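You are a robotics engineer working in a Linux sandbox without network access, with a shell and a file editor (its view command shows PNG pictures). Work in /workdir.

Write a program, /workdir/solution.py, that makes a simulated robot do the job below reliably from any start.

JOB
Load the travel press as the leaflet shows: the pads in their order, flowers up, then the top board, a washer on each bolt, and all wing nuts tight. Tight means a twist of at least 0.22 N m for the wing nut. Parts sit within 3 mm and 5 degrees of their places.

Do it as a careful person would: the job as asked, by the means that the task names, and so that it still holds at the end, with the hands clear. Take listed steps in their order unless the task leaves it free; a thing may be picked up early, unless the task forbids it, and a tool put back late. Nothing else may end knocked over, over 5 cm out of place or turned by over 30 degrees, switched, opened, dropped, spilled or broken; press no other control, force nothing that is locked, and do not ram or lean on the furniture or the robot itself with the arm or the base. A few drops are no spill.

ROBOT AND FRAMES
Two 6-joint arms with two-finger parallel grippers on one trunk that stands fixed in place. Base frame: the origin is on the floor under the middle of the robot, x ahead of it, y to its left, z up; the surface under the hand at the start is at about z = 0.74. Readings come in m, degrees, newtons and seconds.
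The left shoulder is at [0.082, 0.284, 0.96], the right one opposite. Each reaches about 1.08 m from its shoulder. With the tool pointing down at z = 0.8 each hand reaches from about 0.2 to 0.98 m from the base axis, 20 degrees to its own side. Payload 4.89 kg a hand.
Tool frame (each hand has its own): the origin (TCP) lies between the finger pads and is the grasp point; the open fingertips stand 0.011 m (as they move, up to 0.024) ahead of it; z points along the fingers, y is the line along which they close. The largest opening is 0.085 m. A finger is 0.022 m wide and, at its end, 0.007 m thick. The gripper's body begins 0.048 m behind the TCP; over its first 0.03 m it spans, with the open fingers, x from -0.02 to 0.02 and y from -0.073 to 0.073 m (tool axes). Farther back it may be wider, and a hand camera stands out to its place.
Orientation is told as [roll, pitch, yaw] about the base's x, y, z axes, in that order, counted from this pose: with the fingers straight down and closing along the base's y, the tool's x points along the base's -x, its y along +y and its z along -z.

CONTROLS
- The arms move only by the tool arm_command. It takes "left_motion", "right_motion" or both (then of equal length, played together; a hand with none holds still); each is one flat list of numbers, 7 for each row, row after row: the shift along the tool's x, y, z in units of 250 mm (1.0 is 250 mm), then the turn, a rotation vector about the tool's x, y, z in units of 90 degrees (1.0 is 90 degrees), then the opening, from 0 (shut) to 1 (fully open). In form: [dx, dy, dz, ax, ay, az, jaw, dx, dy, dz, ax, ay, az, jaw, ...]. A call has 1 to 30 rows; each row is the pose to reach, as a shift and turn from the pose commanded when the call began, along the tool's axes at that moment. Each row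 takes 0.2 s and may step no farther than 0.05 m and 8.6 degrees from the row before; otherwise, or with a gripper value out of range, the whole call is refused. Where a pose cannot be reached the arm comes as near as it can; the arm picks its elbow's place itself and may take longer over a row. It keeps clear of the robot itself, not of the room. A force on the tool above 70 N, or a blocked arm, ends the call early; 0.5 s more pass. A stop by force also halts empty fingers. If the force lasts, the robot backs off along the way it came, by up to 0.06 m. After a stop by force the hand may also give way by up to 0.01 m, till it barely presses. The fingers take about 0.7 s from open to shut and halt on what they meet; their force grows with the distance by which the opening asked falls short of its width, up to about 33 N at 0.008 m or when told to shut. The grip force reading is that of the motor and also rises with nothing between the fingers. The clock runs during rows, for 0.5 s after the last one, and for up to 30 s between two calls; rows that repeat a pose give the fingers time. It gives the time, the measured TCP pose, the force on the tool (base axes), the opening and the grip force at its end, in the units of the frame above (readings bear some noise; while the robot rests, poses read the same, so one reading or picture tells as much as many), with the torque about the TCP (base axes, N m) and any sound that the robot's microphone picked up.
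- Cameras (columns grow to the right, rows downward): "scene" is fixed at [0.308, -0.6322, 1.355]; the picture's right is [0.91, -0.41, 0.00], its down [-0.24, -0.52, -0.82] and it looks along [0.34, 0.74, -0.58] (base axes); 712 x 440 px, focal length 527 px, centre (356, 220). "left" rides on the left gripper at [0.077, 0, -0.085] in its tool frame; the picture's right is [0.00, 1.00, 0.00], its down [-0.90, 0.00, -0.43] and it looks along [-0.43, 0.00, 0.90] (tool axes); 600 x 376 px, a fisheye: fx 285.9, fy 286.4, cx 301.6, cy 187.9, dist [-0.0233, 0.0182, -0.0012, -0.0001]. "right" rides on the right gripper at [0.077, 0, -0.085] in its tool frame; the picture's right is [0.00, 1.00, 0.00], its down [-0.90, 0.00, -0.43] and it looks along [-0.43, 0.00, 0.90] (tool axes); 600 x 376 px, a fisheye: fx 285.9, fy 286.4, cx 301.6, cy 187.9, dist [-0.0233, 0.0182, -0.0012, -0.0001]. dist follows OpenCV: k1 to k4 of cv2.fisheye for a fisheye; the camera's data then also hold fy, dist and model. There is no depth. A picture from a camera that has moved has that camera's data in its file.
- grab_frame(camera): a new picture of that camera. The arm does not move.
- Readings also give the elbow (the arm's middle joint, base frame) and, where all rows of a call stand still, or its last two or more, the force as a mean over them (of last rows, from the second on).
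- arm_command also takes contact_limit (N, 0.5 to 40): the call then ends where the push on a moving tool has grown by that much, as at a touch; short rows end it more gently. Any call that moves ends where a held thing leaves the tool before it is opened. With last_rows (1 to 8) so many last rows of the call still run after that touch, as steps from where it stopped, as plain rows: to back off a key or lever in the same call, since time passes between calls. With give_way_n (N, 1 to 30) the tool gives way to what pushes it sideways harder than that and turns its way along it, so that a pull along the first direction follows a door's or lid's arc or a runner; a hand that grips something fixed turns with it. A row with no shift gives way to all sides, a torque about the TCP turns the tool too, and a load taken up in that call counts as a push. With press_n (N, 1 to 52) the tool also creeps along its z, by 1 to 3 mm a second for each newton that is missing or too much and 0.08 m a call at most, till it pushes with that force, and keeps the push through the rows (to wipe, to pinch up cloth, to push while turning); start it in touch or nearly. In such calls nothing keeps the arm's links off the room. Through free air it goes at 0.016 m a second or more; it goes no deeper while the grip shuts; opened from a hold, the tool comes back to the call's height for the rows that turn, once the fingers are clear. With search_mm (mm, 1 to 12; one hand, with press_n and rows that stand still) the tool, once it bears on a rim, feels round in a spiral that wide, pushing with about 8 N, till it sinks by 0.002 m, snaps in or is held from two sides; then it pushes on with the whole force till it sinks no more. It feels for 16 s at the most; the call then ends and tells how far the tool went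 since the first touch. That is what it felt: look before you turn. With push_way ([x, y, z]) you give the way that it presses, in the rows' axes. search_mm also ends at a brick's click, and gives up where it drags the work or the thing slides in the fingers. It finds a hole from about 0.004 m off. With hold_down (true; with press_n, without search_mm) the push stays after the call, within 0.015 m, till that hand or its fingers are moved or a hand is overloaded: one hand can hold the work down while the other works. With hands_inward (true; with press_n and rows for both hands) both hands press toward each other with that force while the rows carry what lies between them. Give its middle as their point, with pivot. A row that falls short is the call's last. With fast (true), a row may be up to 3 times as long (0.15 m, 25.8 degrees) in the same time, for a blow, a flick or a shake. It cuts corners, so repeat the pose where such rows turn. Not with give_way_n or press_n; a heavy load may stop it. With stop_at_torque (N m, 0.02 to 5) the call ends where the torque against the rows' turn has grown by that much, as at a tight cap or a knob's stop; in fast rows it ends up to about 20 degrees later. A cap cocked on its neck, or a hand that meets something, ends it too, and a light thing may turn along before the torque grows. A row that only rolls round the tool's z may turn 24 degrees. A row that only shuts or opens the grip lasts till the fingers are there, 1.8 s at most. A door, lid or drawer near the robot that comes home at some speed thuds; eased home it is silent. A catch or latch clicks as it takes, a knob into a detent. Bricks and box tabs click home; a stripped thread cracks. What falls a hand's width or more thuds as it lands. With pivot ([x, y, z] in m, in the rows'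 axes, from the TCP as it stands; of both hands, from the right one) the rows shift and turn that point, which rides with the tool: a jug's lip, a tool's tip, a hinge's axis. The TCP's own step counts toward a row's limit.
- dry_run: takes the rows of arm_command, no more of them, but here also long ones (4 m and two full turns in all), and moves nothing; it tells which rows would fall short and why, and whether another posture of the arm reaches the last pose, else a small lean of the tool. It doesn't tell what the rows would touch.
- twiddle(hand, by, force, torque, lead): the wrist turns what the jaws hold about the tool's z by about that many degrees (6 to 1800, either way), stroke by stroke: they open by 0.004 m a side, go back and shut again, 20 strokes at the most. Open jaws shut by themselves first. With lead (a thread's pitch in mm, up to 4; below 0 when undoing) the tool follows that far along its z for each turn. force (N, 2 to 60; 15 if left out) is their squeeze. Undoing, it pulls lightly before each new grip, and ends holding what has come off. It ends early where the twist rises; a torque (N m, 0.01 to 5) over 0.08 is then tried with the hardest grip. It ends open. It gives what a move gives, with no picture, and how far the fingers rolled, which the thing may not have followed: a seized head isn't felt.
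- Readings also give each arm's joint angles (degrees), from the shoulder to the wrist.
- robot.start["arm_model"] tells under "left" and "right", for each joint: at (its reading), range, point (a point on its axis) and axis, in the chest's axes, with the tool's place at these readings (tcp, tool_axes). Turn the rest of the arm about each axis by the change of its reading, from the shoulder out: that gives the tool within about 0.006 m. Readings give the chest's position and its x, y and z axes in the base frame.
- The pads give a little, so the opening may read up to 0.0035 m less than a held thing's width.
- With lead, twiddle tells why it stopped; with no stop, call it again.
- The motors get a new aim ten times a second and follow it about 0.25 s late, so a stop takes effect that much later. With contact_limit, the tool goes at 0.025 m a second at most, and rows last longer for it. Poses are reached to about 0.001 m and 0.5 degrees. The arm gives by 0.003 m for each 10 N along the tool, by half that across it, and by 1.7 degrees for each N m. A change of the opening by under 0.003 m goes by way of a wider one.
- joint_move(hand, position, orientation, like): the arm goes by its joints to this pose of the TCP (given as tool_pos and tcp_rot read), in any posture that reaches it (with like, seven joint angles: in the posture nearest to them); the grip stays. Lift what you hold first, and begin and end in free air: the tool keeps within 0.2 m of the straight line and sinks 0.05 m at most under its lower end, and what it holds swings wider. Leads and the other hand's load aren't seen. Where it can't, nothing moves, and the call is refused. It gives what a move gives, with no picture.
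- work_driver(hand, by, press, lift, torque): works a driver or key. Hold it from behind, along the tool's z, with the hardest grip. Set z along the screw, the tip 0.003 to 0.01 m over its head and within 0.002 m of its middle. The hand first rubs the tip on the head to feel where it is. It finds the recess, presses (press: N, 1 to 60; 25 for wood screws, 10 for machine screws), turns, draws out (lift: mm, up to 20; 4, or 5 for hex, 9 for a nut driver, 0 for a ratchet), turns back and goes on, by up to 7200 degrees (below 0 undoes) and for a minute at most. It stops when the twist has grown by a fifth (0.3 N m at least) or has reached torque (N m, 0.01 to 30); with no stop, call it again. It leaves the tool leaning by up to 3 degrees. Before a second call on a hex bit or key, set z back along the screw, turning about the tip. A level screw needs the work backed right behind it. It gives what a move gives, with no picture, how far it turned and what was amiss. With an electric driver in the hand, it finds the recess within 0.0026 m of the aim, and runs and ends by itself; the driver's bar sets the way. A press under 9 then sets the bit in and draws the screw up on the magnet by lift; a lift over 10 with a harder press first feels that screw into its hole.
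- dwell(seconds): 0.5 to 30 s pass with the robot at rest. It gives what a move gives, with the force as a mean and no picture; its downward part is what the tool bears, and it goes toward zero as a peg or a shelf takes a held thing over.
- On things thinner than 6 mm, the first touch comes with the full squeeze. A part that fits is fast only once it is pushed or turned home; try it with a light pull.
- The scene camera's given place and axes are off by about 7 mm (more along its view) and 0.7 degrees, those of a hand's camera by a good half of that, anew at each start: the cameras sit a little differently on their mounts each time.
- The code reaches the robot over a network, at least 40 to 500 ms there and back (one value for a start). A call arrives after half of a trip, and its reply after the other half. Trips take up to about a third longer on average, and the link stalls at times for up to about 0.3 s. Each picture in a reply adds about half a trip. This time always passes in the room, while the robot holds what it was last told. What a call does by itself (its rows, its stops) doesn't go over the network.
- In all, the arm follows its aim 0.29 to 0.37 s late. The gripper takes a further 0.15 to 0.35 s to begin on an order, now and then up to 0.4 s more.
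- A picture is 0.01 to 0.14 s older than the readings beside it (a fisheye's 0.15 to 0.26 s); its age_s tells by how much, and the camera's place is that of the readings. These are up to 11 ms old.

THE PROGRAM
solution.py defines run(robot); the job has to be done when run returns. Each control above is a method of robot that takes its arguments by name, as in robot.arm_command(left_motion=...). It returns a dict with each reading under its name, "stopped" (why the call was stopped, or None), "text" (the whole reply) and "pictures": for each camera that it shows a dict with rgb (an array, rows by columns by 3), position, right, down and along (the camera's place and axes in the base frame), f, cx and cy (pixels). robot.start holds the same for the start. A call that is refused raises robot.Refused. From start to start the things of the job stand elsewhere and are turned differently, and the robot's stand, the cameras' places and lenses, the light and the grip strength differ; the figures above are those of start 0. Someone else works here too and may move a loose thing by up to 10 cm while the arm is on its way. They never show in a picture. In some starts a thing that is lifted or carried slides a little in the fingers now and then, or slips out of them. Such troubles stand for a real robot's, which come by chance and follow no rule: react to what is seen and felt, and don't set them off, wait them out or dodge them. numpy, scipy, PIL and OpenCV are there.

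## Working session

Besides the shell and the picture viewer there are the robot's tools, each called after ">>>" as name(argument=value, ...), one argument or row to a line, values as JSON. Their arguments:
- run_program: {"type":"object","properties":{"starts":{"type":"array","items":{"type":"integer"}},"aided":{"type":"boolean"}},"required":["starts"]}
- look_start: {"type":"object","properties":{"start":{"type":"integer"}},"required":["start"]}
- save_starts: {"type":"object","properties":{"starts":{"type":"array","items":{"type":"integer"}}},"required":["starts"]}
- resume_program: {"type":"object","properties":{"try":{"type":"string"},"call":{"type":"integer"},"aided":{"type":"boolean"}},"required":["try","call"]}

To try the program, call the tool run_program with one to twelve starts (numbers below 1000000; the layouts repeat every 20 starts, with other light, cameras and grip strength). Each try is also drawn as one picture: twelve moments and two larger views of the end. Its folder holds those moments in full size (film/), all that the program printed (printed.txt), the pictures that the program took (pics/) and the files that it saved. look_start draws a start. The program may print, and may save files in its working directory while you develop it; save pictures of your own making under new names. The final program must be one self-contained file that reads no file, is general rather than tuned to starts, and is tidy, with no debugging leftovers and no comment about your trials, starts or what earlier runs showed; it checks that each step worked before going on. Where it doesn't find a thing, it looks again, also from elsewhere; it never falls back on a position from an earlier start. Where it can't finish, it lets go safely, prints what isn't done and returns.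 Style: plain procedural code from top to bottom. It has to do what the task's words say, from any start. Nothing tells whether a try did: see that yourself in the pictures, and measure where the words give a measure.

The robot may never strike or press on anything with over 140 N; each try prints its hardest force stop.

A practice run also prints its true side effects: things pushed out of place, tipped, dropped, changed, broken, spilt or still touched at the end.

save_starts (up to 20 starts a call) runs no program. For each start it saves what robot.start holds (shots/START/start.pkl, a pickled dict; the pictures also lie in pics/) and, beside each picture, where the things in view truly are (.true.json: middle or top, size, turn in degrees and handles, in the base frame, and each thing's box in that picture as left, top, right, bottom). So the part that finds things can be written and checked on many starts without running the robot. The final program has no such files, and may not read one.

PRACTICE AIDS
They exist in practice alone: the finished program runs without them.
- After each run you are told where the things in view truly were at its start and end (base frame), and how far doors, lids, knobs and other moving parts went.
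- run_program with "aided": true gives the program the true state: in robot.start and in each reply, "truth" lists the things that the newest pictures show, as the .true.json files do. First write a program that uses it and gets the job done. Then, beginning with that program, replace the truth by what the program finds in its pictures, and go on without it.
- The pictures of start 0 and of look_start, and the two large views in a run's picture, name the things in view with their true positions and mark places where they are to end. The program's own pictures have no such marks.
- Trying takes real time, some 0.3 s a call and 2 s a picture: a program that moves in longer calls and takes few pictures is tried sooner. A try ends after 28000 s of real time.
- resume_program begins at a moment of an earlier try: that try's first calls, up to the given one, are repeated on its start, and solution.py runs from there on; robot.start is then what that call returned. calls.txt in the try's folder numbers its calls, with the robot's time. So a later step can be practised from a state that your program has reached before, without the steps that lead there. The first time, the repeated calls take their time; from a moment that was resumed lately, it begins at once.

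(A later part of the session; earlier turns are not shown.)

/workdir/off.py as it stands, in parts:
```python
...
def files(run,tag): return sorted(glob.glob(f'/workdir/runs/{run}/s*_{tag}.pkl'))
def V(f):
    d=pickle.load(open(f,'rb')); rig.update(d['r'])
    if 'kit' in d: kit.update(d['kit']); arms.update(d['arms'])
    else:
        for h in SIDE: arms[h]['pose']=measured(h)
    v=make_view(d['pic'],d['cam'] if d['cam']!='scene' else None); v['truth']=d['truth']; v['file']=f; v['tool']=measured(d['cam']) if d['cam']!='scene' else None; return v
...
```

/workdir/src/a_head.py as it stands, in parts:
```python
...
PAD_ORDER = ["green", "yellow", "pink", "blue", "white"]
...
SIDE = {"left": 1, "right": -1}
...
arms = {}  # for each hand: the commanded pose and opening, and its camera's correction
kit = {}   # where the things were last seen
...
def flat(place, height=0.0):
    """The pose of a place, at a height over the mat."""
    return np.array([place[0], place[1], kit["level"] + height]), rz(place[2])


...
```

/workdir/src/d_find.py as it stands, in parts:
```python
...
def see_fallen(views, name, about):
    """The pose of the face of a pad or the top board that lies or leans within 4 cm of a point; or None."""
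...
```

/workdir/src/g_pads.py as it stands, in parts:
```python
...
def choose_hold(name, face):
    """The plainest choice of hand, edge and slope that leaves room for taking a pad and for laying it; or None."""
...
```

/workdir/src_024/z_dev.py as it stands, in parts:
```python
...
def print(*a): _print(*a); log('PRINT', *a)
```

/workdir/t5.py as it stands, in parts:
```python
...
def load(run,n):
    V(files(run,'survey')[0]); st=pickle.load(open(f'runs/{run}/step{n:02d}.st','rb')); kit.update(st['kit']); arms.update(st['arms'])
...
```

```bash
cd /workdir && cat src/e_room.py src/f_survey.py; cat mk.py off.py t5.py mkdrop.py ed.py
```

```text
# ---------------------------------------------------------------- room to move and to look

def bolt_top(corner):
    return outer(flat(kit["press"], BOLT_HEIGHT), [BOLT_SPAN * corner[0], BOLT_SPAN * corner[1], 0])


def blocks():
    """What stands on the mat, as (name, place, half sizes, lowest, highest)."""
    yaw, press = kit["mat"][2], kit["press"]
    rail = outer(flat(kit["mat"]), [MAT_HALF[0] - RAIL_HALF, 0, 0])
    found = [("rail", (*rail[:2], yaw), (RAIL_HALF, MAT_HALF[1]), -1, STAND_HEIGHT),
             ("press", press, (BOARD_HALF,) * 2, -1, kit["stack"])]
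    found += [("bolt", (*bolt_top(corner)[:2], press[2]), (BOLT_RADIUS,) * 2, -1, BOLT_HEIGHT) for corner in CORNERS]
    found += [("stand", place, (STAND_HALF,) * 2, -1, STAND_HEIGHT) for place in kit["stands"].values()]
    found += [("strip", (*spot[:2], yaw), (0.017, 0.006), -1, STRIP_HEIGHT) for spot in kit["strips"]]
    found += [("washer", (*spot[:2], yaw), (WASHER_RADIUS,) * 2, -1, 0.01) for spot in kit["washers"]]
    found += [("nut", (*spot[:2], yaw), (0.015, 0.015), -1, ground(spot) + NUT_HEIGHT) for spot in kit["nuts"]]
    for name, (place, height) in kit["sheets"].items():
        found.append((name, place, (BOARD_HALF if name == "top" else PAD_HALF,) * 2, -1, height))
        if name == "top":
            found.append(("handle", place, HANDLE_HALF, height, height + HANDLE_HEIGHT))
    return found


def off_mat(points):
    """How far outside the mat points lie."""
    return (np.abs(inner(flat(kit["mat"]), points)[..., :2]) - MAT_HALF).max(axis=-1)


def ground(points):
    return np.where(off_mat(points) < 0.002, 0, -MAT_THICK)


def floors(point, reach=0.02):
    """The heights of the surfaces on which a small part near a point may lie."""
    point = flat([*point[:2], 0])[0]
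    tops = [high for name, place, half, _, high in blocks() if name in ("press", "stand")
            and (np.abs(inner(flat(place), point)[:2]) - half).max() < reach]
    return tops + [0.0] * bool(off_mat(point) < reach) + [-MAT_THICK] * bool(off_mat(point) > -reach)


def gaps_to_room(points):
    """How far points are from the leaflet that leans back behind the mat, and from the furniture beyond its far corners."""
    x, y, z = np.moveaxis(inner(flat(kit["mat"]), points), -1, 0)
    return np.minimum(MAT_HALF[0] + 0.065 + 0.45 * z - x, np.maximum(MAT_HALF[0] + 0.02 - x, MAT_HALF[1] + 0.2 - np.abs(y)))


def gaps_to_things(points, but=()):
    """How far points are from the things on the mat and round it."""
    gaps = gaps_to_room(points)
    for name, place, half, low, high in blocks():
        if name not in but:
            middle = flat(place, (low + high) / 2)
            gaps = np.minimum(gaps, (np.abs(inner(middle, points)) - [*half, (high - low) / 2]).max(axis=-1))
    return gaps


def free_ground(view, points):
    """Where points lie near the mat with no known thing on them or in the way of the camera."""
    rays = unit(view["pose"][0] - points)
    hidden = [gaps_to_things(points + rays * way, ("strip",)) < 0.003 for way in np.arange(0, 0.08, 0.008)]
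    return ~np.any(hidden, axis=0) & (off_mat(points) < 0.14) & (gaps_to_room(points) > 0.05)


def clearance(hand, pose, jaw, but=()):
    """The least gap between an arm and the things; below zero if it is out of reach or in the mat or the table."""
    if not reachable(hand, pose):
        return -1.0
    fingers, balls = outer(pose, np.concatenate(gripper_pieces(jaw))), arm_points(hand, pose)[4:12]
    points = np.concatenate([fingers, balls])
    radius = 0.06 * (np.arange(len(points)) >= len(fingers))
    if (points[:, 2] - radius < kit["level"] + ground(points)).any():
        return -1.0
    return (gaps_to_things(points, but) - radius).min()


def hands_for(point):
    """Both hands, the nearer one first."""
    return sorted(SIDE, key=lambda hand: -SIDE[hand] * inner(flat(kit["mat"]), [*point[:2], 0])[1])


def camera_poses(hand, spot, height, facing, lean, avoid):
    """Tool poses that bring a hand's camera to a height over a spot, the handiest first."""
    others = list(avoid) + [arms[OTHER[hand]]["pose"]] * busy(OTHER[hand])
    for more, turn in sorted(itertools.product((0, 20, 35), range(-160, 181, 20)), key=lambda c: 4 * c[0] + abs(c[1])):
        rot = rz(facing + turn) @ ry(max(lean, more)) @ DOWN
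        pose = flat([*spot[:2], 0], height)[0] - rot @ LENS, rot
        if clearance(hand, pose, OPEN) > 0.015 and all(hands_apart(hand, pose, other) > 0.15 for other in others):
            yield pose


def picture(hand):
    call("dwell", seconds=0.5)
    return make_view(call("grab_frame", camera=hand)["pictures"][hand], hand)


def look(hands, spot, height, facing=None, lean=0, avoid=()):
    """A picture from a height over a spot, by the first of the hands that gets there; or None."""
    for hand in hands:
        now = bearing(-arms[hand]["pose"][1][:, 0])
        for pose in itertools.islice(camera_poses(hand, spot, height, now if facing is None else facing, lean, avoid), 6):
            jaw = None if arms[hand]["load"] else OPEN
            if allowed(hand, way_to(hand, pose, jaw)):
                travel(hand, pose, jaw)
                return picture(hand)
    return None


def look_near(hands, spot, height, **options):
    """Like look, but from farther aside and higher up if need be."""
    view = look(hands, spot, height, **options)
    for back, turn in itertools.product((0.04, 0.08, 0.13, 0.2), (0, 70, -70)):
        facing = bearing(spot[:2] - shoulder(hands[0])[:2]) - SIDE[hands[0]] * turn
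        view = view or look(hands, spot[:2] - rz(facing)[:2, 0] * back, height + 0.4 * back, **dict(options, facing=facing))
    if not view:
        raise Mishap("no camera gets near enough")
    return view


def look_down(place):
    """A picture of a pad or a board from right above."""
    hands = hands_for(place)
    return look_near(hands, place, 0.25, facing=-SIDE[hands[0]] * 20, lean=15)


def look_round(spot, height):
    """Three pictures of a spot from different places."""
    views = [look_near(hands_for(spot), spot, height + 0.01, facing=kit["mat"][2], lean=10)]
    hand, eye = views[0]["hand"], views[0]["pose"][0]
    facing = bearing(-arms[hand]["pose"][1][:, 0])
    return views + [look_near([hand], eye + rz(facing) @ [-1, side, 0] * 0.37 * height, height, facing=facing, lean=10)
                    for side in (1, -1)]


# ---------------------------------------------------------------- taking stock

def locate_mat():
    views = [make_view(call("grab_frame", camera="scene")["pictures"]["scene"])]
    views += [make_view(shot, name) for name, shot in rig["robot"].start["pictures"].items() if name in SIDE]
    for hand, y in (("right", -0.1), ("left", 0.3), ("right", -0.45), (None, None)):
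        kit["mat"], share = find_mat(views)
        if share > 0.3:
            kit["press"] = kit["mat"].copy()
            return
        if hand:
            travel(hand, (np.array([0.5, y, kit["level"] + 0.34]), DOWN), OPEN)
            views.append(picture(hand))
    raise Mishap("the mat is not in sight")


def overview(x, y, height=0.34, turn=0, hands=None):
    spot = outer(flat(kit["mat"]), [x, y, 0])
    return look_near(hands or hands_for(spot), spot, height, facing=kit["mat"][2] + turn, lean=15)


def best_sighting(views, name, heights):
    """The place and the height at which a pad or board shows best in any of the pictures; or None."""
    found = [(seen[1], seen[0], height) for view in views for height in heights
             for seen in [see_sheet(view, name, [*view["pose"][0][:2], kit["mat"][2]], height, 0.25)] if seen]
    return max(found, key=lambda each: each[0])[1:] if found else None


def calibrate(hand, views, sheets):
    """Find how the camera sits on the hand, such that the sheets lie in one place in all its pictures."""
    edges = {(id(view), name): sheet_edges(name, *sheets[name], view["pose"][0]) for view in views for name in sheets
             if length(sheets[name][0][:2] - view["pose"][0][:2]) < 1.1 * (view["pose"][0][2] - kit["level"])}

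    def model(numbers, view):
        correct(view, numbers)
        return joined([widened(view, placed(flat(place, sheets[name][1]), edges[id(view), name]), numbers[6])
                       for name, place in zip(sheets, numbers[7:].reshape(-1, 3)) if (id(view), name) in edges])

    guess = np.concatenate([arms[hand]["lens"], [0.001]] + [place for place, _ in sheets.values()])
    doubt = [0.005] * 3 + [0.5] * 3 + [0.003] + [0.01, 0.01, 3] * len(sheets)
    numbers, share = fit(views, [brightness(view["image"]) for view in views], model, guess, doubt, (14, 9, 5, 3, 2))
    if share < 0.6:
        raise Mishap(f"the pictures of the {hand} camera do not agree")
    arms[hand]["lens"] = numbers[:6]
    for view in views:
        correct(view, numbers)
    sheets.update({name: (place, sheets[name][1]) for name, place in zip(sheets, numbers[7:].reshape(-1, 3))})


def note_metal(views):
    """Note where loose washers and nuts seem to lie, the clearest first."""
    def clearest(found, least, taken):
        spots = []
        for score, spot in sorted(found, key=lambda each: -each[0]):
            if score > least and off_mat(spot) < 0.14 and all(length((spot - other)[:2]) > 0.022 for other in spots + taken):
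                spots.append(spot)
        return spots

    def rims(view, height):
        under = flat([*view["pose"][0][:2], 0], height)[0]
        return rings(view, under, 0.7 * (view["pose"][0][2] - under[2]), 10)

    kit.update(washers=[], nuts=[])
    low = [(score, spot) for view in views for height in (STRIP_HEIGHT + 0.001, -0.002) for score, spot in rims(view, height)
           if free_ground(view, spot)]
    high = [(score, spot) for view in views if "top" in kit["laid"] for score, spot in rims(view, PRESS_HEIGHT)
            if kit["stack"] in floors(spot, 0)]
    washers = clearest(low + high, 0.63, [bolt_top(corner) for corner in kit["washered"]])
    kit.update(washers=washers, nuts=clearest([each for view in views for each in metal_spots(view)], 0.33, washers))


def survey():
    """Find the parts and calibrate both hand cameras on them."""
    kit.update(sheets={}, stands={}, strips=[], washers=[], nuts=[], stack=BASE_THICK, laid=[], washered=[], tried=[])
    locate_mat()
    views = []
    for hand in sorted(SIDE, key=lambda hand: -abs(measured(hand)[0][1] - kit["mat"][1])):
        side = SIDE[hand]
        for x, y, height in ((-0.08, 0.36, 0.34), (0.05, 0.3, 0.32), (-0.08, 0.16, 0.33), (0.06, 0.1, 0.32), (-0.02, 0.06, 0.2)):
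            views.append(overview(x, side * y, height, 0, [hand]))
        for turn in (-75, 75):
            views.append(overview(-0.02, side * 0.08, 0.24, side * turn - kit["mat"][2], [hand]))
    heights = dict({name: [STAND_HEIGHT + PAD_THICK, PAD_THICK] for name in PAD_ORDER}, base=[BASE_THICK], top=[TOP_THICK])
    wide = [view for view in views if view["pose"][0][2] > kit["level"] + 0.3]
    sheets = {name: best_sighting(wide, name, heights[name][:1]) or best_sighting(views, name, heights[name])
              for name in heights}
    if not all(sheets.values()):
        raise Mishap("not in sight: " + ", ".join(name for name in sheets if not sheets[name]))
    for hand in SIDE:
        calibrate(hand, [view for view in views if view["hand"] == hand], sheets)
    rim = tuple(part[oblong(*MAT_HALF, 0.01)[0][:, 0] < 0.14] for part in oblong(*MAT_HALF, 0.01))
    kit["mat"], _ = fit(wide, [400 * greenness(view["image"]) for view in wide], lambda n, view: placed(flat(n), rim),
                        find_mat(wide)[0], [0.01, 0.01, 1], (10, 5, 3))
    kit["press"], kit["sheets"] = sheets.pop("base")[0], sheets
    kit["stands"] = {name: place for name, (place, height) in sheets.items() if height > STAND_HEIGHT}
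    note_metal(wide)
    kit["strips"] = list(kit["washers"])


def see_bolts(view, place):
    """The place of the bolts that stand out of the top board, told by their washers where they have one."""
    edges = []
    for corner in CORNERS:
        end = np.array([*np.multiply(corner, BOLT_SPAN), BOLT_HEIGHT])
        if corner in kit["washered"]:
            edges.append(placed((end + UP * (PRESS_HEIGHT + 0.001 - BOLT_HEIGHT), np.eye(3)), circle(WASHER_RADIUS, 60)))
        else:
            edges.append(placed((end, np.eye(3)), bolt_edges(unit(inner(flat(place), view["pose"][0]) - end))))
    numbers, share = fit([view], [view["image"]], lambda n, view: placed(flat(n, n[3]), joined(edges)),
                         [*place, 0], [0.001, 0.001, 0.6, 0.001], (3, 2, 1.5))
    return numbers[:3] if share > 0.4 else place


def see_press(view):
    """Note the place of the press, if it shows with the layer on top that it should have by now."""
    name = (["base"] + kit["laid"])[-1]
    if name in PAD_ORDER:
        seen = see_sheet(view, "base", kit["press"], BASE_THICK, 0.12, (name, kit["stack"]))
    else:
        seen = see_sheet(view, name, kit["press"], kit["stack"], 0.12)
    if seen:
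        kit["press"] = see_bolts(view, seen[0]) if name == "top" else seen[0]
    return bool(seen)


def locate_press(hands, avoid=(), height=0.25, facing=None):
    """Look at the press from right above, and give that picture."""
    facing = -SIDE[hands[0]] * 60 if facing is None else facing
    for more in (0, 0.08, 0, 0.03):
        before = kit["press"]
        view = look_near(hands, before, height + more, facing=facing, lean=14, avoid=avoid)
        if see_press(view) and length(kit["press"][:2] - before[:2]) < 0.02:
            return view
    raise Mishap("the press does not look as it should")


def search_sheet(name):
    """The pose of a pad or the top board that has fallen anywhere on the mat, and a picture of it."""
    mat = flat(kit["mat"])
    last = inner(mat, [*kit["sheets"][name][0][:2], kit["level"]])
    for y in sorted(np.arange(-3, 4) * 0.21 + last[1], key=lambda y: abs(y - 0.9 * last[1])):
        if abs(y) < MAT_HALF[1] + 0.05:
            views = look_round(outer(mat, [0, y, 0]), 0.3)
            spots = [np.array([x, y + aside, 0]) for x in np.arange(-0.175, 0.15, 0.07) for aside in (0, 0.07, -0.07)]
            for spot in sorted(spots, key=lambda spot: length(spot - last)):
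                face = see_fallen(views, name, outer(mat, spot))
                if face:
                    highest = face[0][2] - kit["level"] + BOARD_HALF * length(face[1][:2, 2])
                    kit["sheets"][name] = np.array([*face[0][:2], bearing(face[1][:, 0])]), highest
                    return face, views[1]
    raise Mishap("it is not in sight")


def locate_sheet(name):
    """The pose of the face of a loose pad or the top board, from right above or else by a search."""
    for _ in range(2):
        before = kit["sheets"][name][0]
        view = look_down(before)
        found = best_sighting([view], name, [TOP_THICK] if name == "top" else [STAND_HEIGHT + PAD_THICK, PAD_THICK])
        kit["sheets"][name] = found or kit["sheets"][name]
        if length(kit["sheets"][name][0][:2] - before[:2]) < 0.03:
            break
    face, view = (flat(*found), view) if found else search_sheet(name)
    return by_handle(view, face) if name == "top" else face


import sys,glob
# mk.py [final] | [last=N] [resume=path.st]
o=dict(a.split('=') if '=' in a else (a,1) for a in sys.argv[1:])
s=''.join(open(f).read() for f in sorted(glob.glob('/workdir/src/[a-y]_*.py')))
res=[]
for r in o['resume'].split(',') if 'resume' in o else []:
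    run,n=r.split(':'); c=[l.split()[-1] for l in open(f'/workdir/runs/{run}/log.txt') if l.startswith(f'STEP {n} ')][0]
    print(run,n,'call',c); res.append(open(f'/workdir/runs/{run}/step{int(n):02d}.st','rb').read())
if 'final' not in o:
    s+=open('/workdir/src/z_dev.py').read()+f"LAST={o.get('last',99)}\nRESUME={res!r}\n"
    if 'extra' in o: s+=open(o['extra']).read()
open('/workdir/solution.py','w').write(s); compile(s,'s','exec'); print(len(s.split('\n')),'lines')
import dis,builtins,types,re
def walk(c):
    yield c
    for k in c.co_consts:
        if isinstance(k,types.CodeType): yield from walk(k)
top=compile(s,'s','exec'); known={i.argval for i in dis.get_instructions(top) if i.opname in('STORE_NAME','STORE_GLOBAL')}; used=set()
for c in walk(top):
    for i in dis.get_instructions(c):
        if i.opname in('LOAD_GLOBAL','LOAD_NAME'):
            used.add(i.argval)
            if i.argval not in known and not hasattr(builtins,i.argval): print('UNDEFINED',i.argval,'in',c.co_name)
print('unused:',sorted(known-used-{'run','copy','traceback'}))
# offline harness
import glob,pickle,time,sys
src=''.join(open(f).read() for f in sorted(glob.glob('/workdir/src/[a-y]_*.py')))
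exec(compile(src,'sol','exec'))
np.set_printoptions(precision=2,suppress=True,linewidth=200)
kit['level']=.749
for h in SIDE: arms[h]=dict(lens=np.zeros(6),doubt=np.zeros(3),jaw=OPEN)
def files(run,tag): return sorted(glob.glob(f'/workdir/runs/{run}/s*_{tag}.pkl'))
def V(f):
    d=pickle.load(open(f,'rb')); rig.update(d['r'])
    if 'kit' in d: kit.update(d['kit']); arms.update(d['arms'])
    else:
        for h in SIDE: arms[h]['pose']=measured(h)
    v=make_view(d['pic'],d['cam'] if d['cam']!='scene' else None); v['truth']=d['truth']; v['file']=f; v['tool']=measured(d['cam']) if d['cam']!='scene' else None; return v
def TP(v,name): return [np.array([*t['centre'][:2],t['yaw']+90]) for t in v['truth'] if name in t['name']]
def mm(e,per=90): return np.array([e[0]*1000,e[1]*1000,wrap(e[2],per)])
def draw(v,outlines,centre=None,half=100,out=400,image=None):
    P=[project(v,o[0]) for o in outlines]
    c=P[0].mean(0) if centre is None else project(v,centre); s=out/2/half
    im=cv2.warpAffine(np.clip(v['image'] if image is None else image,0,255).astype(np.uint8),np.array([[s,0,out/2-s*c[0]],[0,s,out/2-s*c[1]]]),(out,out),flags=cv2.INTER_CUBIC)
    if im.ndim==2: im=cv2.cvtColor(im,cv2.COLOR_GRAY2RGB)
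    for p,col in zip(P,[(255,0,0),(0,255,255),(255,255,0),(255,0,255)]*9):
        for q in p: cv2.circle(im,tuple(np.round((q-c)*s+out/2).astype(int).tolist()),1,col,-1)
    return im
def sheet(ims,cols,name='v/a.png',labels=None):
    ims=[np.ascontiguousarray(i) for i in ims]
    for i,l in zip(ims,labels or []): cv2.putText(i,str(l),(2,11),0,.38,(255,255,0),1)
    while len(ims)%cols: ims.append(ims[0]*0)
    cv2.imwrite(name,np.vstack([np.hstack(ims[i:i+cols]) for i in range(0,len(ims),cols)])[...,::-1])
exec(open('off.py').read())
def load(run,n):
    V(files(run,'survey')[0]); st=pickle.load(open(f'runs/{run}/step{n:02d}.st','rb')); kit.update(st['kit']); arms.update(st['arms'])
def why(hand,row,but):
    if not reachable(hand,row): return -1,'reach'
    if clearance(hand,row[:2],row[2],but)==-1: return -1,'floor'
    names=set(b[0] for b in blocks())
    return min((round(1000*clearance(hand,row[:2],row[2],tuple(names-{n}))),n[:9]) for n in names if n not in but)
if __name__=='__main__':
  for run in ('015_start17','015_start4'):
    load(run,2); print(run,kit['mat'],kit['press'])
    for name,hand,side,roll in (('green','right',90,1),('yellow','left',-90,-1),('pink','left',-90,-1),('blue','left',-90,-1),('white','right',90,1)):
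        for slope,tilt,off in ((45,21,0),(45,27,0),(52,27,0),(58,27,0),(52,27,-.01),(52,33,0)):
            hold=dict(hand=hand,side=side,roll=roll,turn=0,slope=slope,tilt=tilt,offset=off,depth=.016,swing=0)
            p,l=picking_way(*kit['sheets'][name],hold),laying_way(hold); but=(name,name+' stand')
            if name in('green','blue') or slope==45: print(name,slope,tilt,off,*[why(hand,r,but) for r in (p[0],p[5],p[-1])],'|',*[why(hand,r,but+('press',)) for r in (l[0],l[2],l[-1])])
        del kit['sheets'][name]; kit['stack']+=.004
  for run,n,hand in (('015_start9',18,'left'),('015_start18',16,'right')):
    load(run,n); side=SIDE[hand]
    working = [upright(bolt_top((x, -side)) + UP * 0.02, yaw) for x in (1, -1) for yaw in (-90, 0, 90)]
    spot = outer(flat(kit["press"], kit["stack"]), [0, 0.055 * side, 0])
    for lean, swing, roll in itertools.product((50,40, 28), (0, 30, -30), (90, -90)):
            rot = rz(kit["press"][2] - 90 * side + swing) @ ry(-lean) @ rz(roll * side) @ DOWN
            pose = spot + UP * 0.005 - rot[:, 2] * tip(0), rot
            print(lean,swing,roll,why(hand,(*pose,0),('press',)),round(min(hands_apart(hand,pose,o) for o in working),3),end=' ; ')
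    print()
import pickle,sys
# mkdrop.py start:mode ...   mode = pads | metal | letters
modes={}
for a in sys.argv[1:]:
    s,m=a.split(':'); d=pickle.load(open(f'shots/{s}/start.pkl','rb'))
    modes[tuple(round(x,3) for x in list(d['left_tool_pos'])+list(d['right_tool_pos']))]=(m,int(s))
open('x_drop.py','w').write(f'MODES={modes!r}\n'+'''
_shift = shift; _run = run
def run(robot):
    global LAST
    here = np.array(list(robot.start['left_tool_pos']) + list(robot.start['right_tool_pos']))
    DEV['mode'], seed = next((m for k, m in MODES.items() if length(here - k) < 0.003), ('', 0))
    DEV['rng'] = np.random.default_rng(seed + SEED); DEV['dropped'] = set()
    LAST = dict(pads=7, metal=15).get(DEV['mode'], LAST); log('MODE', DEV['mode'])
    _run(robot)
def shift(hand, by, **o):
    caller, step, rng = sys._getframe(1).f_code.co_name, DEV.get('step'), DEV['rng']
    r = _shift(hand, by, **o)
    if caller in ('take_pad', 'pick_up') and step not in DEV['dropped'] and DEV['mode'] == ('pads' if step <= 7 else 'metal'):
        DEV['dropped'].add(step); p, rot = arms[hand]['pose']; load = arms[hand]['load']
        if step < 7:
            ahead = unit(rot[:, 2] * [1, 1, 0]); d, a = rng.uniform(0.015, 0.05), rng.uniform(-10, 10); log('DROP', d, a)
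            move(hand, p + ahead * d - UP * 0.018, rz(a) @ rot, step=0.01); arms[hand]['load'] = None
            move(hand, jaw=0.012); move(hand, arms[hand]['pose'][0] - rot[:, 2] * 0.035, step=0.018)
        else:
            d, a = rng.uniform(-0.009, 0.009, 2), rng.uniform(-35, 35) * (step > 11); log('DROP', d, a)
            move(hand, p + [*d, 0] + (rot - rot @ ry(a)) @ [0, 0, 0.02], rot @ ry(a)); arms[hand]['load'] = None
            move(hand, jaw=load + 0.008)
        arms[hand]['load'] = load; move(hand, jaw=0.0)
    return r
SEED = 0
''')
print(modes)
import glob
def sub(old,new,count=1):
    hits=[f for f in sorted(glob.glob('/workdir/src/*.py')) if old in open(f).read()]
    assert len(hits)==1,(hits,old[:80])
    s=open(hits[0]).read(); assert count==0 or s.count(old)==count,(s.count(old),old[:80]); open(hits[0],'w').write(s.replace(old,new))
def put(name,new):
    "replace a top-level function"
    import re
    hits=[f for f in sorted(glob.glob('/workdir/src/[a-y]*.py')) if re.search(rf'^def {name}\(',open(f).read(),re.M)]
    assert len(hits)==1,(hits,name)
    s=open(hits[0]).read(); i=re.search(rf'^def {name}\(',s,re.M).start()
    m=re.search(r'^\S',s[i+1:][s[i+1:].index('\n'):],re.M); j=len(s) if not m else i+1+s[i+1:].index('\n')+m.start()
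    open(hits[0],'w').write(s[:i]+(new.strip('\n')+'\n\n\n' if new.strip() else '')+s[j:])
```

```bash
cd /workdir && cat t15.py; ls runs/024_start59 | head -80; cat creep.py; cat lg.sh; nproc
```

```text
exec(open('t5.py').read().split("if __name__")[0])
allowed=lambda *a:True
for run in sorted(glob.glob('runs/021_*'))+['runs/015_start17']:
    run=run[5:]; load(run,2); out=[]
    for h in SIDE: arms[h].update(bracing=False,load=None)
    if '015' in run: print(kit['nuts'],kit['washers'])
    for name in PAD_ORDER:
        t=time.time()
        try: h=choose_hold(name); out.append(f"{h['hand'][0]}{h['side']}/{h['turn']} {h['slope']}/{h['tilt']} {h['offset']*1000:.0f}")
        except Mishap: out.append('none')
        del kit['sheets'][name]; kit['stack']+=.004
    print(run,kit['mat'],' | '.join(out))
calls.txt
film
film.png
log.txt
pics
printed.txt
s001_scene_locate_mat.pkl
s002_right_survey.pkl
s003_right_survey.pkl
s004_right_survey.pkl
s005_right_survey.pkl
s006_right_survey.pkl
s007_right_survey.pkl
s008_right_survey.pkl
s009_left_survey.pkl
s010_left_survey.pkl
s011_left_survey.pkl
s012_left_survey.pkl
s013_left_survey.pkl
s014_left_survey.pkl
s015_left_survey.pkl
s016_left_look_down.pkl
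s017_left_locate_press.pkl
s018_left_look_down.pkl
s019_left_look_down.pkl
s020_left_look_down.pkl
s021_left_look_down.pkl
s022_left_look_down.pkl
s023_left_look_down.pkl
s024_left_locate_sheet.pkl
s025_left_look_down.pkl
s026_right_locate_sheet.pkl
s027_left_look_down.pkl
s028_left_locate_sheet.pkl
s029_left_look_down.pkl
s030_left_locate_sheet.pkl
s031_left_look_down.pkl
s032_right_locate_sheet.pkl
s033_left_look_down.pkl
s034_left_look_down.pkl
s035_left_look_down.pkl
s036_left_look_down.pkl
s037_left_look_down.pkl
s038_left_look_down.pkl
s039_left_look_down.pkl
s040_left_locate_sheet.pkl
s041_left_look_down.pkl
s042_right_locate_sheet.pkl
s043_left_look_down.pkl
s044_left_locate_sheet.pkl
s045_left_look_down.pkl
s046_left_locate_sheet.pkl
s047_left_look_down.pkl
s048_right_locate_sheet.pkl
s049_left_look_down.pkl
s050_left_look_down.pkl
s051_left_look_down.pkl
s052_left_look_down.pkl
s053_left_look_down.pkl
s054_left_look_down.pkl
s055_left_look_down.pkl
s056_left_locate_sheet.pkl
s057_left_look_down.pkl
s058_right_locate_sheet.pkl
s059_left_look_down.pkl
s060_left_locate_sheet.pkl
s061_left_look_down.pkl
s062_left_locate_sheet.pkl
s063_left_look_down.pkl
s064_right_locate_sheet.pkl
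s065_left_look_down.pkl
s066_left_look_down.pkl
s067_left_look_down.pkl
s068_left_look_down.pkl
s069_left_look_down.pkl
s070_left_look_down.pkl
s071_left_look_down.pkl
s072_left_locate_sheet.pkl
s073_left_look_down.pkl
s074_right_locate_sheet.pkl
import sys,glob,re,ast,numpy as np
for f in sorted(glob.glob(f'runs/{sys.argv[1]}*/log.txt')):
    top=None;step=0;nuts={};res={};rel={}
    for l in open(f):
        if l.startswith('STEP'): 
            step=int(l.split()[1])
            for c in res: res[c].append(nuts[c]-top[1]-rel[c])
        for n,p,y in re.findall(r'(wing|top)(\[[-\d,]+\])(-?\d+)',l):
            p=np.array(eval(p))
            if n=='top': top=(p,int(y))
            elif step>=16: nuts[tuple(np.sign(p-top[0])[:2].tolist())]=int(y)
        if 'feels_tight' in l and 16<=step<=19:
            c=[(1,1),(-1,1),(1,-1),(-1,-1)][step-16]; rel[c]=nuts[c]-top[1]; res[c]=[re.search(r' T (\S+)',l)[1]]
    print(f.split('/')[1],*[str(v).replace(' ','') for v in res.values()])
# lg.sh run from to  : log without travel lines
awk -v a="^STEP $2 " -v b="^STEP $3 " '$0~a{p=1} $0~b{p=0} p' /workdir/runs/$1/log.txt | awk '($0 !~ /travel|make_room/ || $0 ~ />>/) && ($0 !~ /PIC/ || $0 ~ /\|/)' | cut -c1-${4:-200}
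2
```

```bash
cd /workdir && cat > t16.py <<'E'
exec(open('t5.py').read().split("if __name__")[0])
allowed=lambda *a:True
def log(*a): print('   ',*a)
def brief(x):
    if isinstance(x, (list, tuple)): return [brief(v) for v in x]
    if isinstance(x, np.ndarray): return Rotation.from_matrix(x).as_euler('xyz', degrees=True).round(1).tolist() if x.shape == (3, 3) else x.round(4).tolist()
    return x
if __name__=='__main__':
  if 'h' in sys.argv:
    for run in sorted(glob.glob('runs/024_*')):
        run=run[5:]; load(run,2); out=[]
        for h in SIDE: arms[h].update(bracing=False,load=None)
        for name in PAD_ORDER:
            t=time.time()
            h=choose_hold(name,flat(*kit['sheets'][name])); out.append(f"{h['hand'][0]}{h['side']}/{h['turn']} {h['slope']}/{h['tilt']} {h['offset']*1000:.0f}" if h else 'none')
            del kit['sheets'][name]; kit['stack']+=.004
        print(run,kit['mat'],' | '.join(out))
  if 'f' in sys.argv:
    F=files('024_start59','locate_sheet')
    vs=[V(f) for f in F[:5]]
    for v in vs: print(v['file'][-30:],v['pose'][0])
    print([ (t['name'],t['centre'],t['yaw'],t['tilt']) for t in vs[0]['truth'] if 'green' in t['name']])
    for combo in ((0,2,3),(0,1,2),(1,3,4),(0,3,4)):
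      for about in ((.605,.151),(.58,.17),(.63,.12),(.7,.15),(.6,.25)):
        t=time.time(); print(combo,about,brief(see_fallen([vs[i] for i in combo],'green',np.array(about))),round(time.time()-t,1))
E
python t16.py h f
```

```text
024_start0 [ 0.65  0.12 -0.01] r90/0 45/27 -18 | l-90/0 45/21 10 | l-90/0 45/21 0 | r90/0 52/21 10 | r90/0 45/21 0
024_start12 [0.5  0.12 0.03] r90/0 45/27 -18 | l-90/0 45/21 10 | l-90/0 45/21 0 | r90/0 45/21 10 | r90/0 45/21 0
024_start3 [0.6  0.02 0.01] r90/0 45/21 -18 | l-90/0 45/21 10 | l-90/0 45/21 0 | r90/0 45/21 10 | r90/0 45/21 0
024_start41 [0.6  0.12 0.02] r90/0 52/27 -10 | l-90/0 45/21 10 | l-90/0 45/21 0 | r90/0 45/27 10 | r90/0 45/21 0
024_start44 [0.6  0.17 0.03] r90/0 45/27 -18 | l-90/0 45/21 10 | l-90/0 45/21 0 | r90/0 45/27 10 | r90/0 45/21 0
024_start45 [ 0.5   0.02 -0.01] r90/0 45/21 -18 | l-90/0 45/21 10 | l-90/0 45/21 0 | r90/0 45/27 10 | r90/0 45/21 0
024_start49 [0.55 0.12 0.  ] r90/0 45/27 -18 | l-90/0 45/21 10 | l-90/0 45/21 0 | l-90/0 58/21 0 | r0/0 45/21 0
024_start53 [ 0.7   0.09 45.03] r90/0 45/39 0 | r0/0 45/21 0 | r0/0 58/21 -10 | r0/0 45/21 0 | r0/0 45/21 0
024_start56 [0.55 0.17 0.01] r90/0 45/27 -18 | l-90/0 45/21 10 | l-90/0 45/21 0 | l-90/0 58/21 0 | r90/0 45/21 0
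024_start57 [0.55 0.12 0.07] r90/0 45/27 -18 | l-90/0 45/21 10 | l-90/0 45/21 0 | r90/0 45/27 10 | r90/0 45/21 0
024_start59 [0.6  0.17 0.02] r90/0 45/27 -18 | l-90/0 45/21 10 | l-90/0 45/21 0 | r90/0 45/21 10 | r90/0 45/21 -18
024_start6 [ 0.55  0.02 -0.01] r90/0 45/21 -18 | l-90/0 45/21 10 | l-90/0 45/21 0 | r90/0 45/21 10 | r90/0 45/21 0
t59/s024_left_locate_sheet.pkl [0.56 0.37 1.11]
59/s026_right_locate_sheet.pkl [ 0.55 -0.03  1.12]
t59/s028_left_locate_sheet.pkl [0.55 0.17 1.11]
t59/s030_left_locate_sheet.pkl [0.56 0.57 1.11]
59/s032_right_locate_sheet.pkl [ 0.55 -0.23  1.12]
[('green blotting pad', [0.605, 0.151, 0.792], -90.0, 25)]
    fallen green [0.605, 0.151] 0.8975
(0, 2, 3) (0.605, 0.151) [[0.605, 0.1506, 0.7938], [-24.6, 0.2, 0.0]] 13.0
    fallen green [0.58, 0.17] 0.9
(0, 2, 3) (0.58, 0.17) [[0.605, 0.1506, 0.7938], [-24.5, 0.2, 0.1]] 14.2
    fallen green [0.63, 0.12] 0.895
(0, 2, 3) (0.63, 0.12) [[0.605, 0.1506, 0.7938], [-24.5, 0.1, 0.1]] 13.8
    fallen green [0.7, 0.15] 0
(0, 2, 3) (0.7, 0.15) None 13.2
    fallen green [0.6, 0.25] 0.37825059101654845
(0, 2, 3) (0.6, 0.25) None 16.3
    fallen green [0.605, 0.151] 0.8764568764568764
(0, 1, 2) (0.605, 0.151) [[0.605, 0.1508, 0.794], [-24.9, 0.3, -0.0]] 11.3
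    fallen green [0.58, 0.17] 0.8717948717948718
(0, 1, 2) (0.58, 0.17) [[0.605, 0.1508, 0.794], [-24.9, 0.3, -0.0]] 12.8
    fallen green [0.63, 0.12] 0.8717948717948718
(0, 1, 2) (0.63, 0.12) [[0.605, 0.1508, 0.794], [-24.9, 0.3, -0.0]] 13.8
    fallen green [0.7, 0.15] 0
(0, 1, 2) (0.7, 0.15) None 13.6
    fallen green [0.6, 0.25] 0
(0, 1, 2) (0.6, 0.25) None 15.0
    fallen green [0.605, 0.151] 0.8914141414141414
(1, 3, 4) (0.605, 0.151) [[0.6052, 0.1507, 0.794], [-24.9, 0.2, 0.1]] 15.2
    fallen green [0.58, 0.17] 0.8813131313131313
(1, 3, 4) (0.58, 0.17) [[0.6052, 0.1507, 0.794], [-24.9, 0.2, 0.1]] 15.0
    fallen green [0.63, 0.12] 0.9040404040404041
(1, 3, 4) (0.63, 0.12) [[0.6052, 0.1507, 0.794], [-24.9, 0.2, 0.1]] 14.8
    fallen green [0.7, 0.15] 0
(1, 3, 4) (0.7, 0.15) None 16.3
    fallen green [0.6, 0.25] 0
(1, 3, 4) (0.6, 0.25) None 15.3
    fallen green [0.605, 0.151] 0.8325
(0, 3, 4) (0.605, 0.151) [[0.605, 0.1505, 0.7937], [-24.8, 0.1, 0.2]] 14.8
    fallen green [0.58, 0.17] 0.8475
(0, 3, 4) (0.58, 0.17) [[0.605, 0.1505, 0.7938], [-24.8, 0.1, 0.1]] 14.7
    fallen green [0.63, 0.12] 0.8625
(0, 3, 4) (0.63, 0.12) [[0.605, 0.1505, 0.7937], [-24.8, 0.2, 0.1]] 14.0
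    fallen green [0.7, 0.15] 0
(0, 3, 4) (0.7, 0.15) None 13.5
    fallen green [0.6, 0.25] 0
(0, 3, 4) (0.6, 0.25) None 12.8
```

```bash
cd /workdir && cat x_pinch.py; echo ------; cat x_second.py; echo -----; sh lg.sh 024_start0 8 9 230 | head -70
```

```text
TR = {}
_c2 = call
def call(control, **a):
    r = _c2(control, **a)
    for t in r.get('truth') or []:
        if 'yaw' in t: TR[t['name'].split()[0]] = t
    return r
def depth_now(hand):
    t = TR['yellow']; p, rot = measured(hand); return round(1000 * float(tip(0) + PAD_HALF - length((np.array(t['centre']) - p) @ rot * [0, 1, 1])), 1), t['tilt']
def rows_for(place, hold, slack, n=7, end=0):
    return [pinch(tipped(place + [0, 0, hold['side']], STAND_HEIGHT, hold['tilt'] * s, STAND_HALF), hold, end + (hold['slope'] - end) * (1 - s), slack) for s in np.linspace(0, 1, n)]
def with_jaw(row, hold, jaw):
    return row[0] + hold['roll'] * row[1][:, 1] * (jaw - row[2]) / 2, row[1], jaw
def run(robot):
    rig.update(robot.start, robot=robot); kit['level'] = 0.749
    for t in robot.start['truth']:
        if 'yaw' in t: TR[t['name'].split()[0]] = t
    for hand in SIDE: arms[hand] = {"pose": measured(hand), "jaw": OPEN, "doubt": np.zeros(3), "lens": np.zeros(6), "load": None, "way back": [], "bracing": False}
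    hand = 'left'; where_is = lambda: np.array([*TR['yellow']['centre'][:2], TR['yellow']['yaw'] + 90]); home = where_is()
    for v, slope, tilt in VARIANTS:
        hold = dict(hand=hand, side=-90, roll=-1, turn=0, slope=slope, tilt=tilt, offset=0.0, depth=0.016, swing=0); place = where_is(); out = []
        way = picking_way(place, 0.028, hold)
        if arms[hand]['pose'][0][2] > 0.85: travel(hand, raised(way[0], 0.025), way[0][2])
        move(hand, *way[0], step=0.01); move(hand, *way[1], step=0.006)
        go = lambda rows: (play(hand, rows_along(hand, rows)), out.append(depth_now(hand)))
        R = rows_for(place, hold, 0.004); shut = [(None, None, 0.0)]
        W = rows_for(place, hold, 0.0, end=2)
        if v == 'W': go(W)
        if v == 'L': go([W[0]] + [(*r[:2], n[2]) for r, n in zip(W[1:], W[2:] + [(0, 0, 0.0)])])
        if v == 'E': go(W[:4] + [(*r[:2], 0.0) for r in W[4:]])
        if v == 'R': go(W); go([(None, None, 0.0085)] + shut)
        print(v, slope, tilt, 'from', ((place - home) * [1000, 1000, 1]).round(), out, 'F', rig[hand + '_gripper_force'])
        hold['depth'] = out[-1][0] / 1000
        if opening(hand) < 0.002: return
        DEV['c'] = DEV.get('c', 0.004) + 0.5 * (home[1] - place[1])
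        goal = home + [0, DEV.get('c', 0.006), 0]; hold.update(slope=45, tilt=21)
        move(hand, *raised(rows_for(goal, hold, 0)[-1], 0.001), 0.0, step=0.004)
        play(hand, rows_along(hand, rows_for(goal, hold, 0.002)[::-1] + picking_way(goal, 0.028, dict(hold, depth=0.016))[:1], 0.006))
VARIANTS = [(v, 45, 27) for v in 'LER'] + [(v, 58, 27) for v in 'LEW'] + [(v, 45, 39) for v in 'ELW']
------
_att2 = attempt
def attempt(step, *a, **k):
    r = _att2(step, *a, **k)
    if step.__name__ == 'tighten_nut' and a[0] == CORNERS[-1] and not r and abs(kit['press'][0] - 0.6) < 0.02:
        for c in CORNERS[:2]: _att2(tighten_nut, c)
    return r
-----
STEP 8 lay_washer ((1, 1),) call 257
   = see_washer [0.8906, [[0.598, -0.2176, 0.7579], [-0.2, 0.9, 151.7]]]  0.4s
273 457.8 lay_washer/pick_up/come_down/sink r [598.0,-217.6,777.3] [-0.1,0.0,0.2] [-0.2,-0.1,0.2] T 0.01 o 36.5 0.1  
274 459.5 lay_washer/pick_up/grasp r [598.1,-217.6,777.3] [-0.1,-0.1,0.2] [-0.1,0.9,0.2] T 0.03 o 23.9 32.9  | washe[598,-218,758]-90,1
275 461.2 lay_washer/pick_up r [598.5,-217.9,807.4] [-0.1,-0.1,0.2] [-0.6,-0.8,-1.1] T -0.04 o 23.9 32.6  | washe[598,-218,788]-90,1
DROP [ 0.0025 -0.0041] -0.0
276 462.2 lay_washer/pick_up r [601.2,-221.8,808.3] [-0.1,0.0,0.2] [0.1,0.1,0.3] T 0.0 o 23.9 32.9  | washe[601,-222,789]-90,1
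277 463.7 lay_washer/pick_up r [601.2,-221.7,808.3] [-0.1,-0.1,0.2] [-0.1,-0.2,0.3] T 0.03 o 31.7 0.1  | washe[601,-256,750]87,180
278 465.3 lay_washer/pick_up r [601.2,-221.7,808.3] [-0.1,-0.1,0.2] [0.0,-0.6,0.2] T 0.02 o 0.0 27.0  
PRINT lay_washer (1, 1) - the part slipped out of the fingers
279 467.0 let_go r [600.7,-223.2,883.8] [-0.1,-0.1,0.2] [0.0,-0.5,-0.2] T 0.03 o 0.0 26.3  
   = see_press True [0.6508, 0.1194, -0.1539] 0.4s
   = note_metal None [[[0.5992, -0.2567, 0.747], [0.5978, -0.1524, 0.758], [0.5978, -0.086, 0.758], [0.5946, -0.0277, 0.747]], [[0.6686, -0.3008, 0.753], [0.5089, 0.1627, 0.753], [0.5013, 0.0271, 0.753], [0.4828, -0.0906, 0.753], 
   = see_washer [0.9643, [[0.6009, -0.2562, 0.7496], [0.5, 0.1, -90.5]]]  0.4s
330 DRY lay_washer/first_allowed/allowed right hand would fall short: row 12, 13, 14, 15, 16 (row 12: the arm would meet the other arm; short by 0.01 m and 0.0 degrees; no clear posture reaches the last pose from here; it does wit
334 542.7 lay_washer/pick_up/come_down/sink r [595.4,-259.8,777.6] [-0.3,0.0,29.9] [-0.4,-1.4,0.9] T -0.01 o 35.4 0.1  
335 545.0 lay_washer/pick_up/come_down/sink r [595.3,-259.9,771.9] [-0.2,0.0,29.9] [-0.1,-0.3,0.9] T -0.01 o 35.4 0.1 >> TOUCH 
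336 546.7 lay_washer/pick_up/grasp r [595.3,-259.8,774.8] [-0.2,0.0,29.9] [-2.1,1.3,7.5] T -0.02 o 0.0 23.4  | washe[604,-259,750]86,180
337 548.5 lay_washer/pick_up/grasp/release r [595.3,-260.0,775.3] [-0.2,0.0,29.9] [0.3,-1.5,0.4] T -0.02 o 9.7 0.0  | washe[602,-257,750]86,180
PRINT lay_washer (1, 1) - the fingers missed the part
338 550.6 let_go r [593.8,-259.7,883.9] [-0.3,0.0,29.9] [0.0,-0.7,0.1] T 0.01 o 9.7 0.1  
   = see_press True [0.652, 0.1193, 0.3975] 0.5s
   = note_metal None [[[0.5999, -0.1547, 0.747], [0.6048, -0.2576, 0.758], [0.5975, -0.0859, 0.758], [0.595, -0.0278, 0.747]], [[0.6693, -0.3009, 0.753], [0.483, -0.0892, 0.753], [0.5026, 0.033, 0.753], [0.5181, 0.16, 0.753], [0.8
   = see_washer [0.897, [[0.5979, -0.1517, 0.7577], [-0.1, 0.5, 150.5]]]  0.6s
389 DRY lay_washer/first_allowed/allowed right hand would fall short: row 10, 11, 12, 13, 14 (row 10: the arm would meet the other arm; short by 0.012 m and 0.0 degrees; no clear posture reaches the last pose from here; it does wi
393 626.9 lay_washer/pick_up/come_down/sink r [598.5,-151.7,777.6] [-0.1,-0.1,-0.1] [-0.1,0.2,0.0] T 0.01 o 36.5 0.1  
394 628.3 lay_washer/pick_up/grasp r [598.5,-151.6,777.6] [-0.1,-0.1,-0.1] [-0.3,0.3,0.3] T 0.02 o 23.8 33.2  | washe[598,-152,758]-90,1
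395 630.0 lay_washer/pick_up r [597.6,-152.0,808.1] [-0.1,-0.1,-0.1] [-0.4,0.9,0.2] T -0.02 o 23.8 32.3  | washe[597,-152,789]-90,1
397 637.0 lay_washer/feel_bolt/hover/sink r [706.2,180.6,830.1] [-0.2,0.0,0.4] [0.8,0.0,-0.3] T 0.01 o 23.8 33.1  | washe[706,180,811]-90,1
398 639.2 lay_washer/feel_bolt/sink r [705.7,179.8,825.4] [-0.2,0.1,0.4] [-0.2,-0.5,0.4] T 0.01 o 23.8 32.9 >> TOUCH | washe[705,180,806]-90,1
399 640.5 lay_washer/feel_bolt/picture r [706.2,180.4,825.6] [-0.2,0.1,0.4] [0.1,-0.3,0.0] T 0.02 o 23.8 32.3  | washe[706,181,806]-90,1
in hand 0.69 [-0.0003  0.0006 -0.    ] -0.0003 0 [ 0.0006 -0.      0.0199]
401 642.5 lay_washer/feel_bolt/hop r [706.3,173.2,828.3] [-0.2,0.1,0.4] [-0.7,0.0,0.7] T 0.02 o 23.8 32.8  | washe[706,173,809]-90,1
   = feel_bolt [0.7063, 0.1737, 0.8256]  0.2s
402 645.2 lay_washer/seat/sink r [705.7,173.9,817.7] [-0.2,0.1,0.4] [0.0,0.8,0.3] T -0.02 o 23.8 33.1  | washe[705,174,798]-90,1
403 647.1 lay_washer/release r [705.7,173.9,817.7] [-0.2,0.1,0.4] [-0.2,0.1,0.2] T -0.03 o 33.7 0.1  | washe[706,174,794]-90,0
   = see_press True [0.6518, 0.1204, -0.0702] 0.3s
washer on 0.8284659385681152
   = see_press True [0.6518, 0.1203, -0.0522] 0.5s
408 653.4  r [706.3,120.2,867.7] [0.0,13.9,0.4] [-0.2,-0.5,0.7] T -0.02 o 85.2 0.1  
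```

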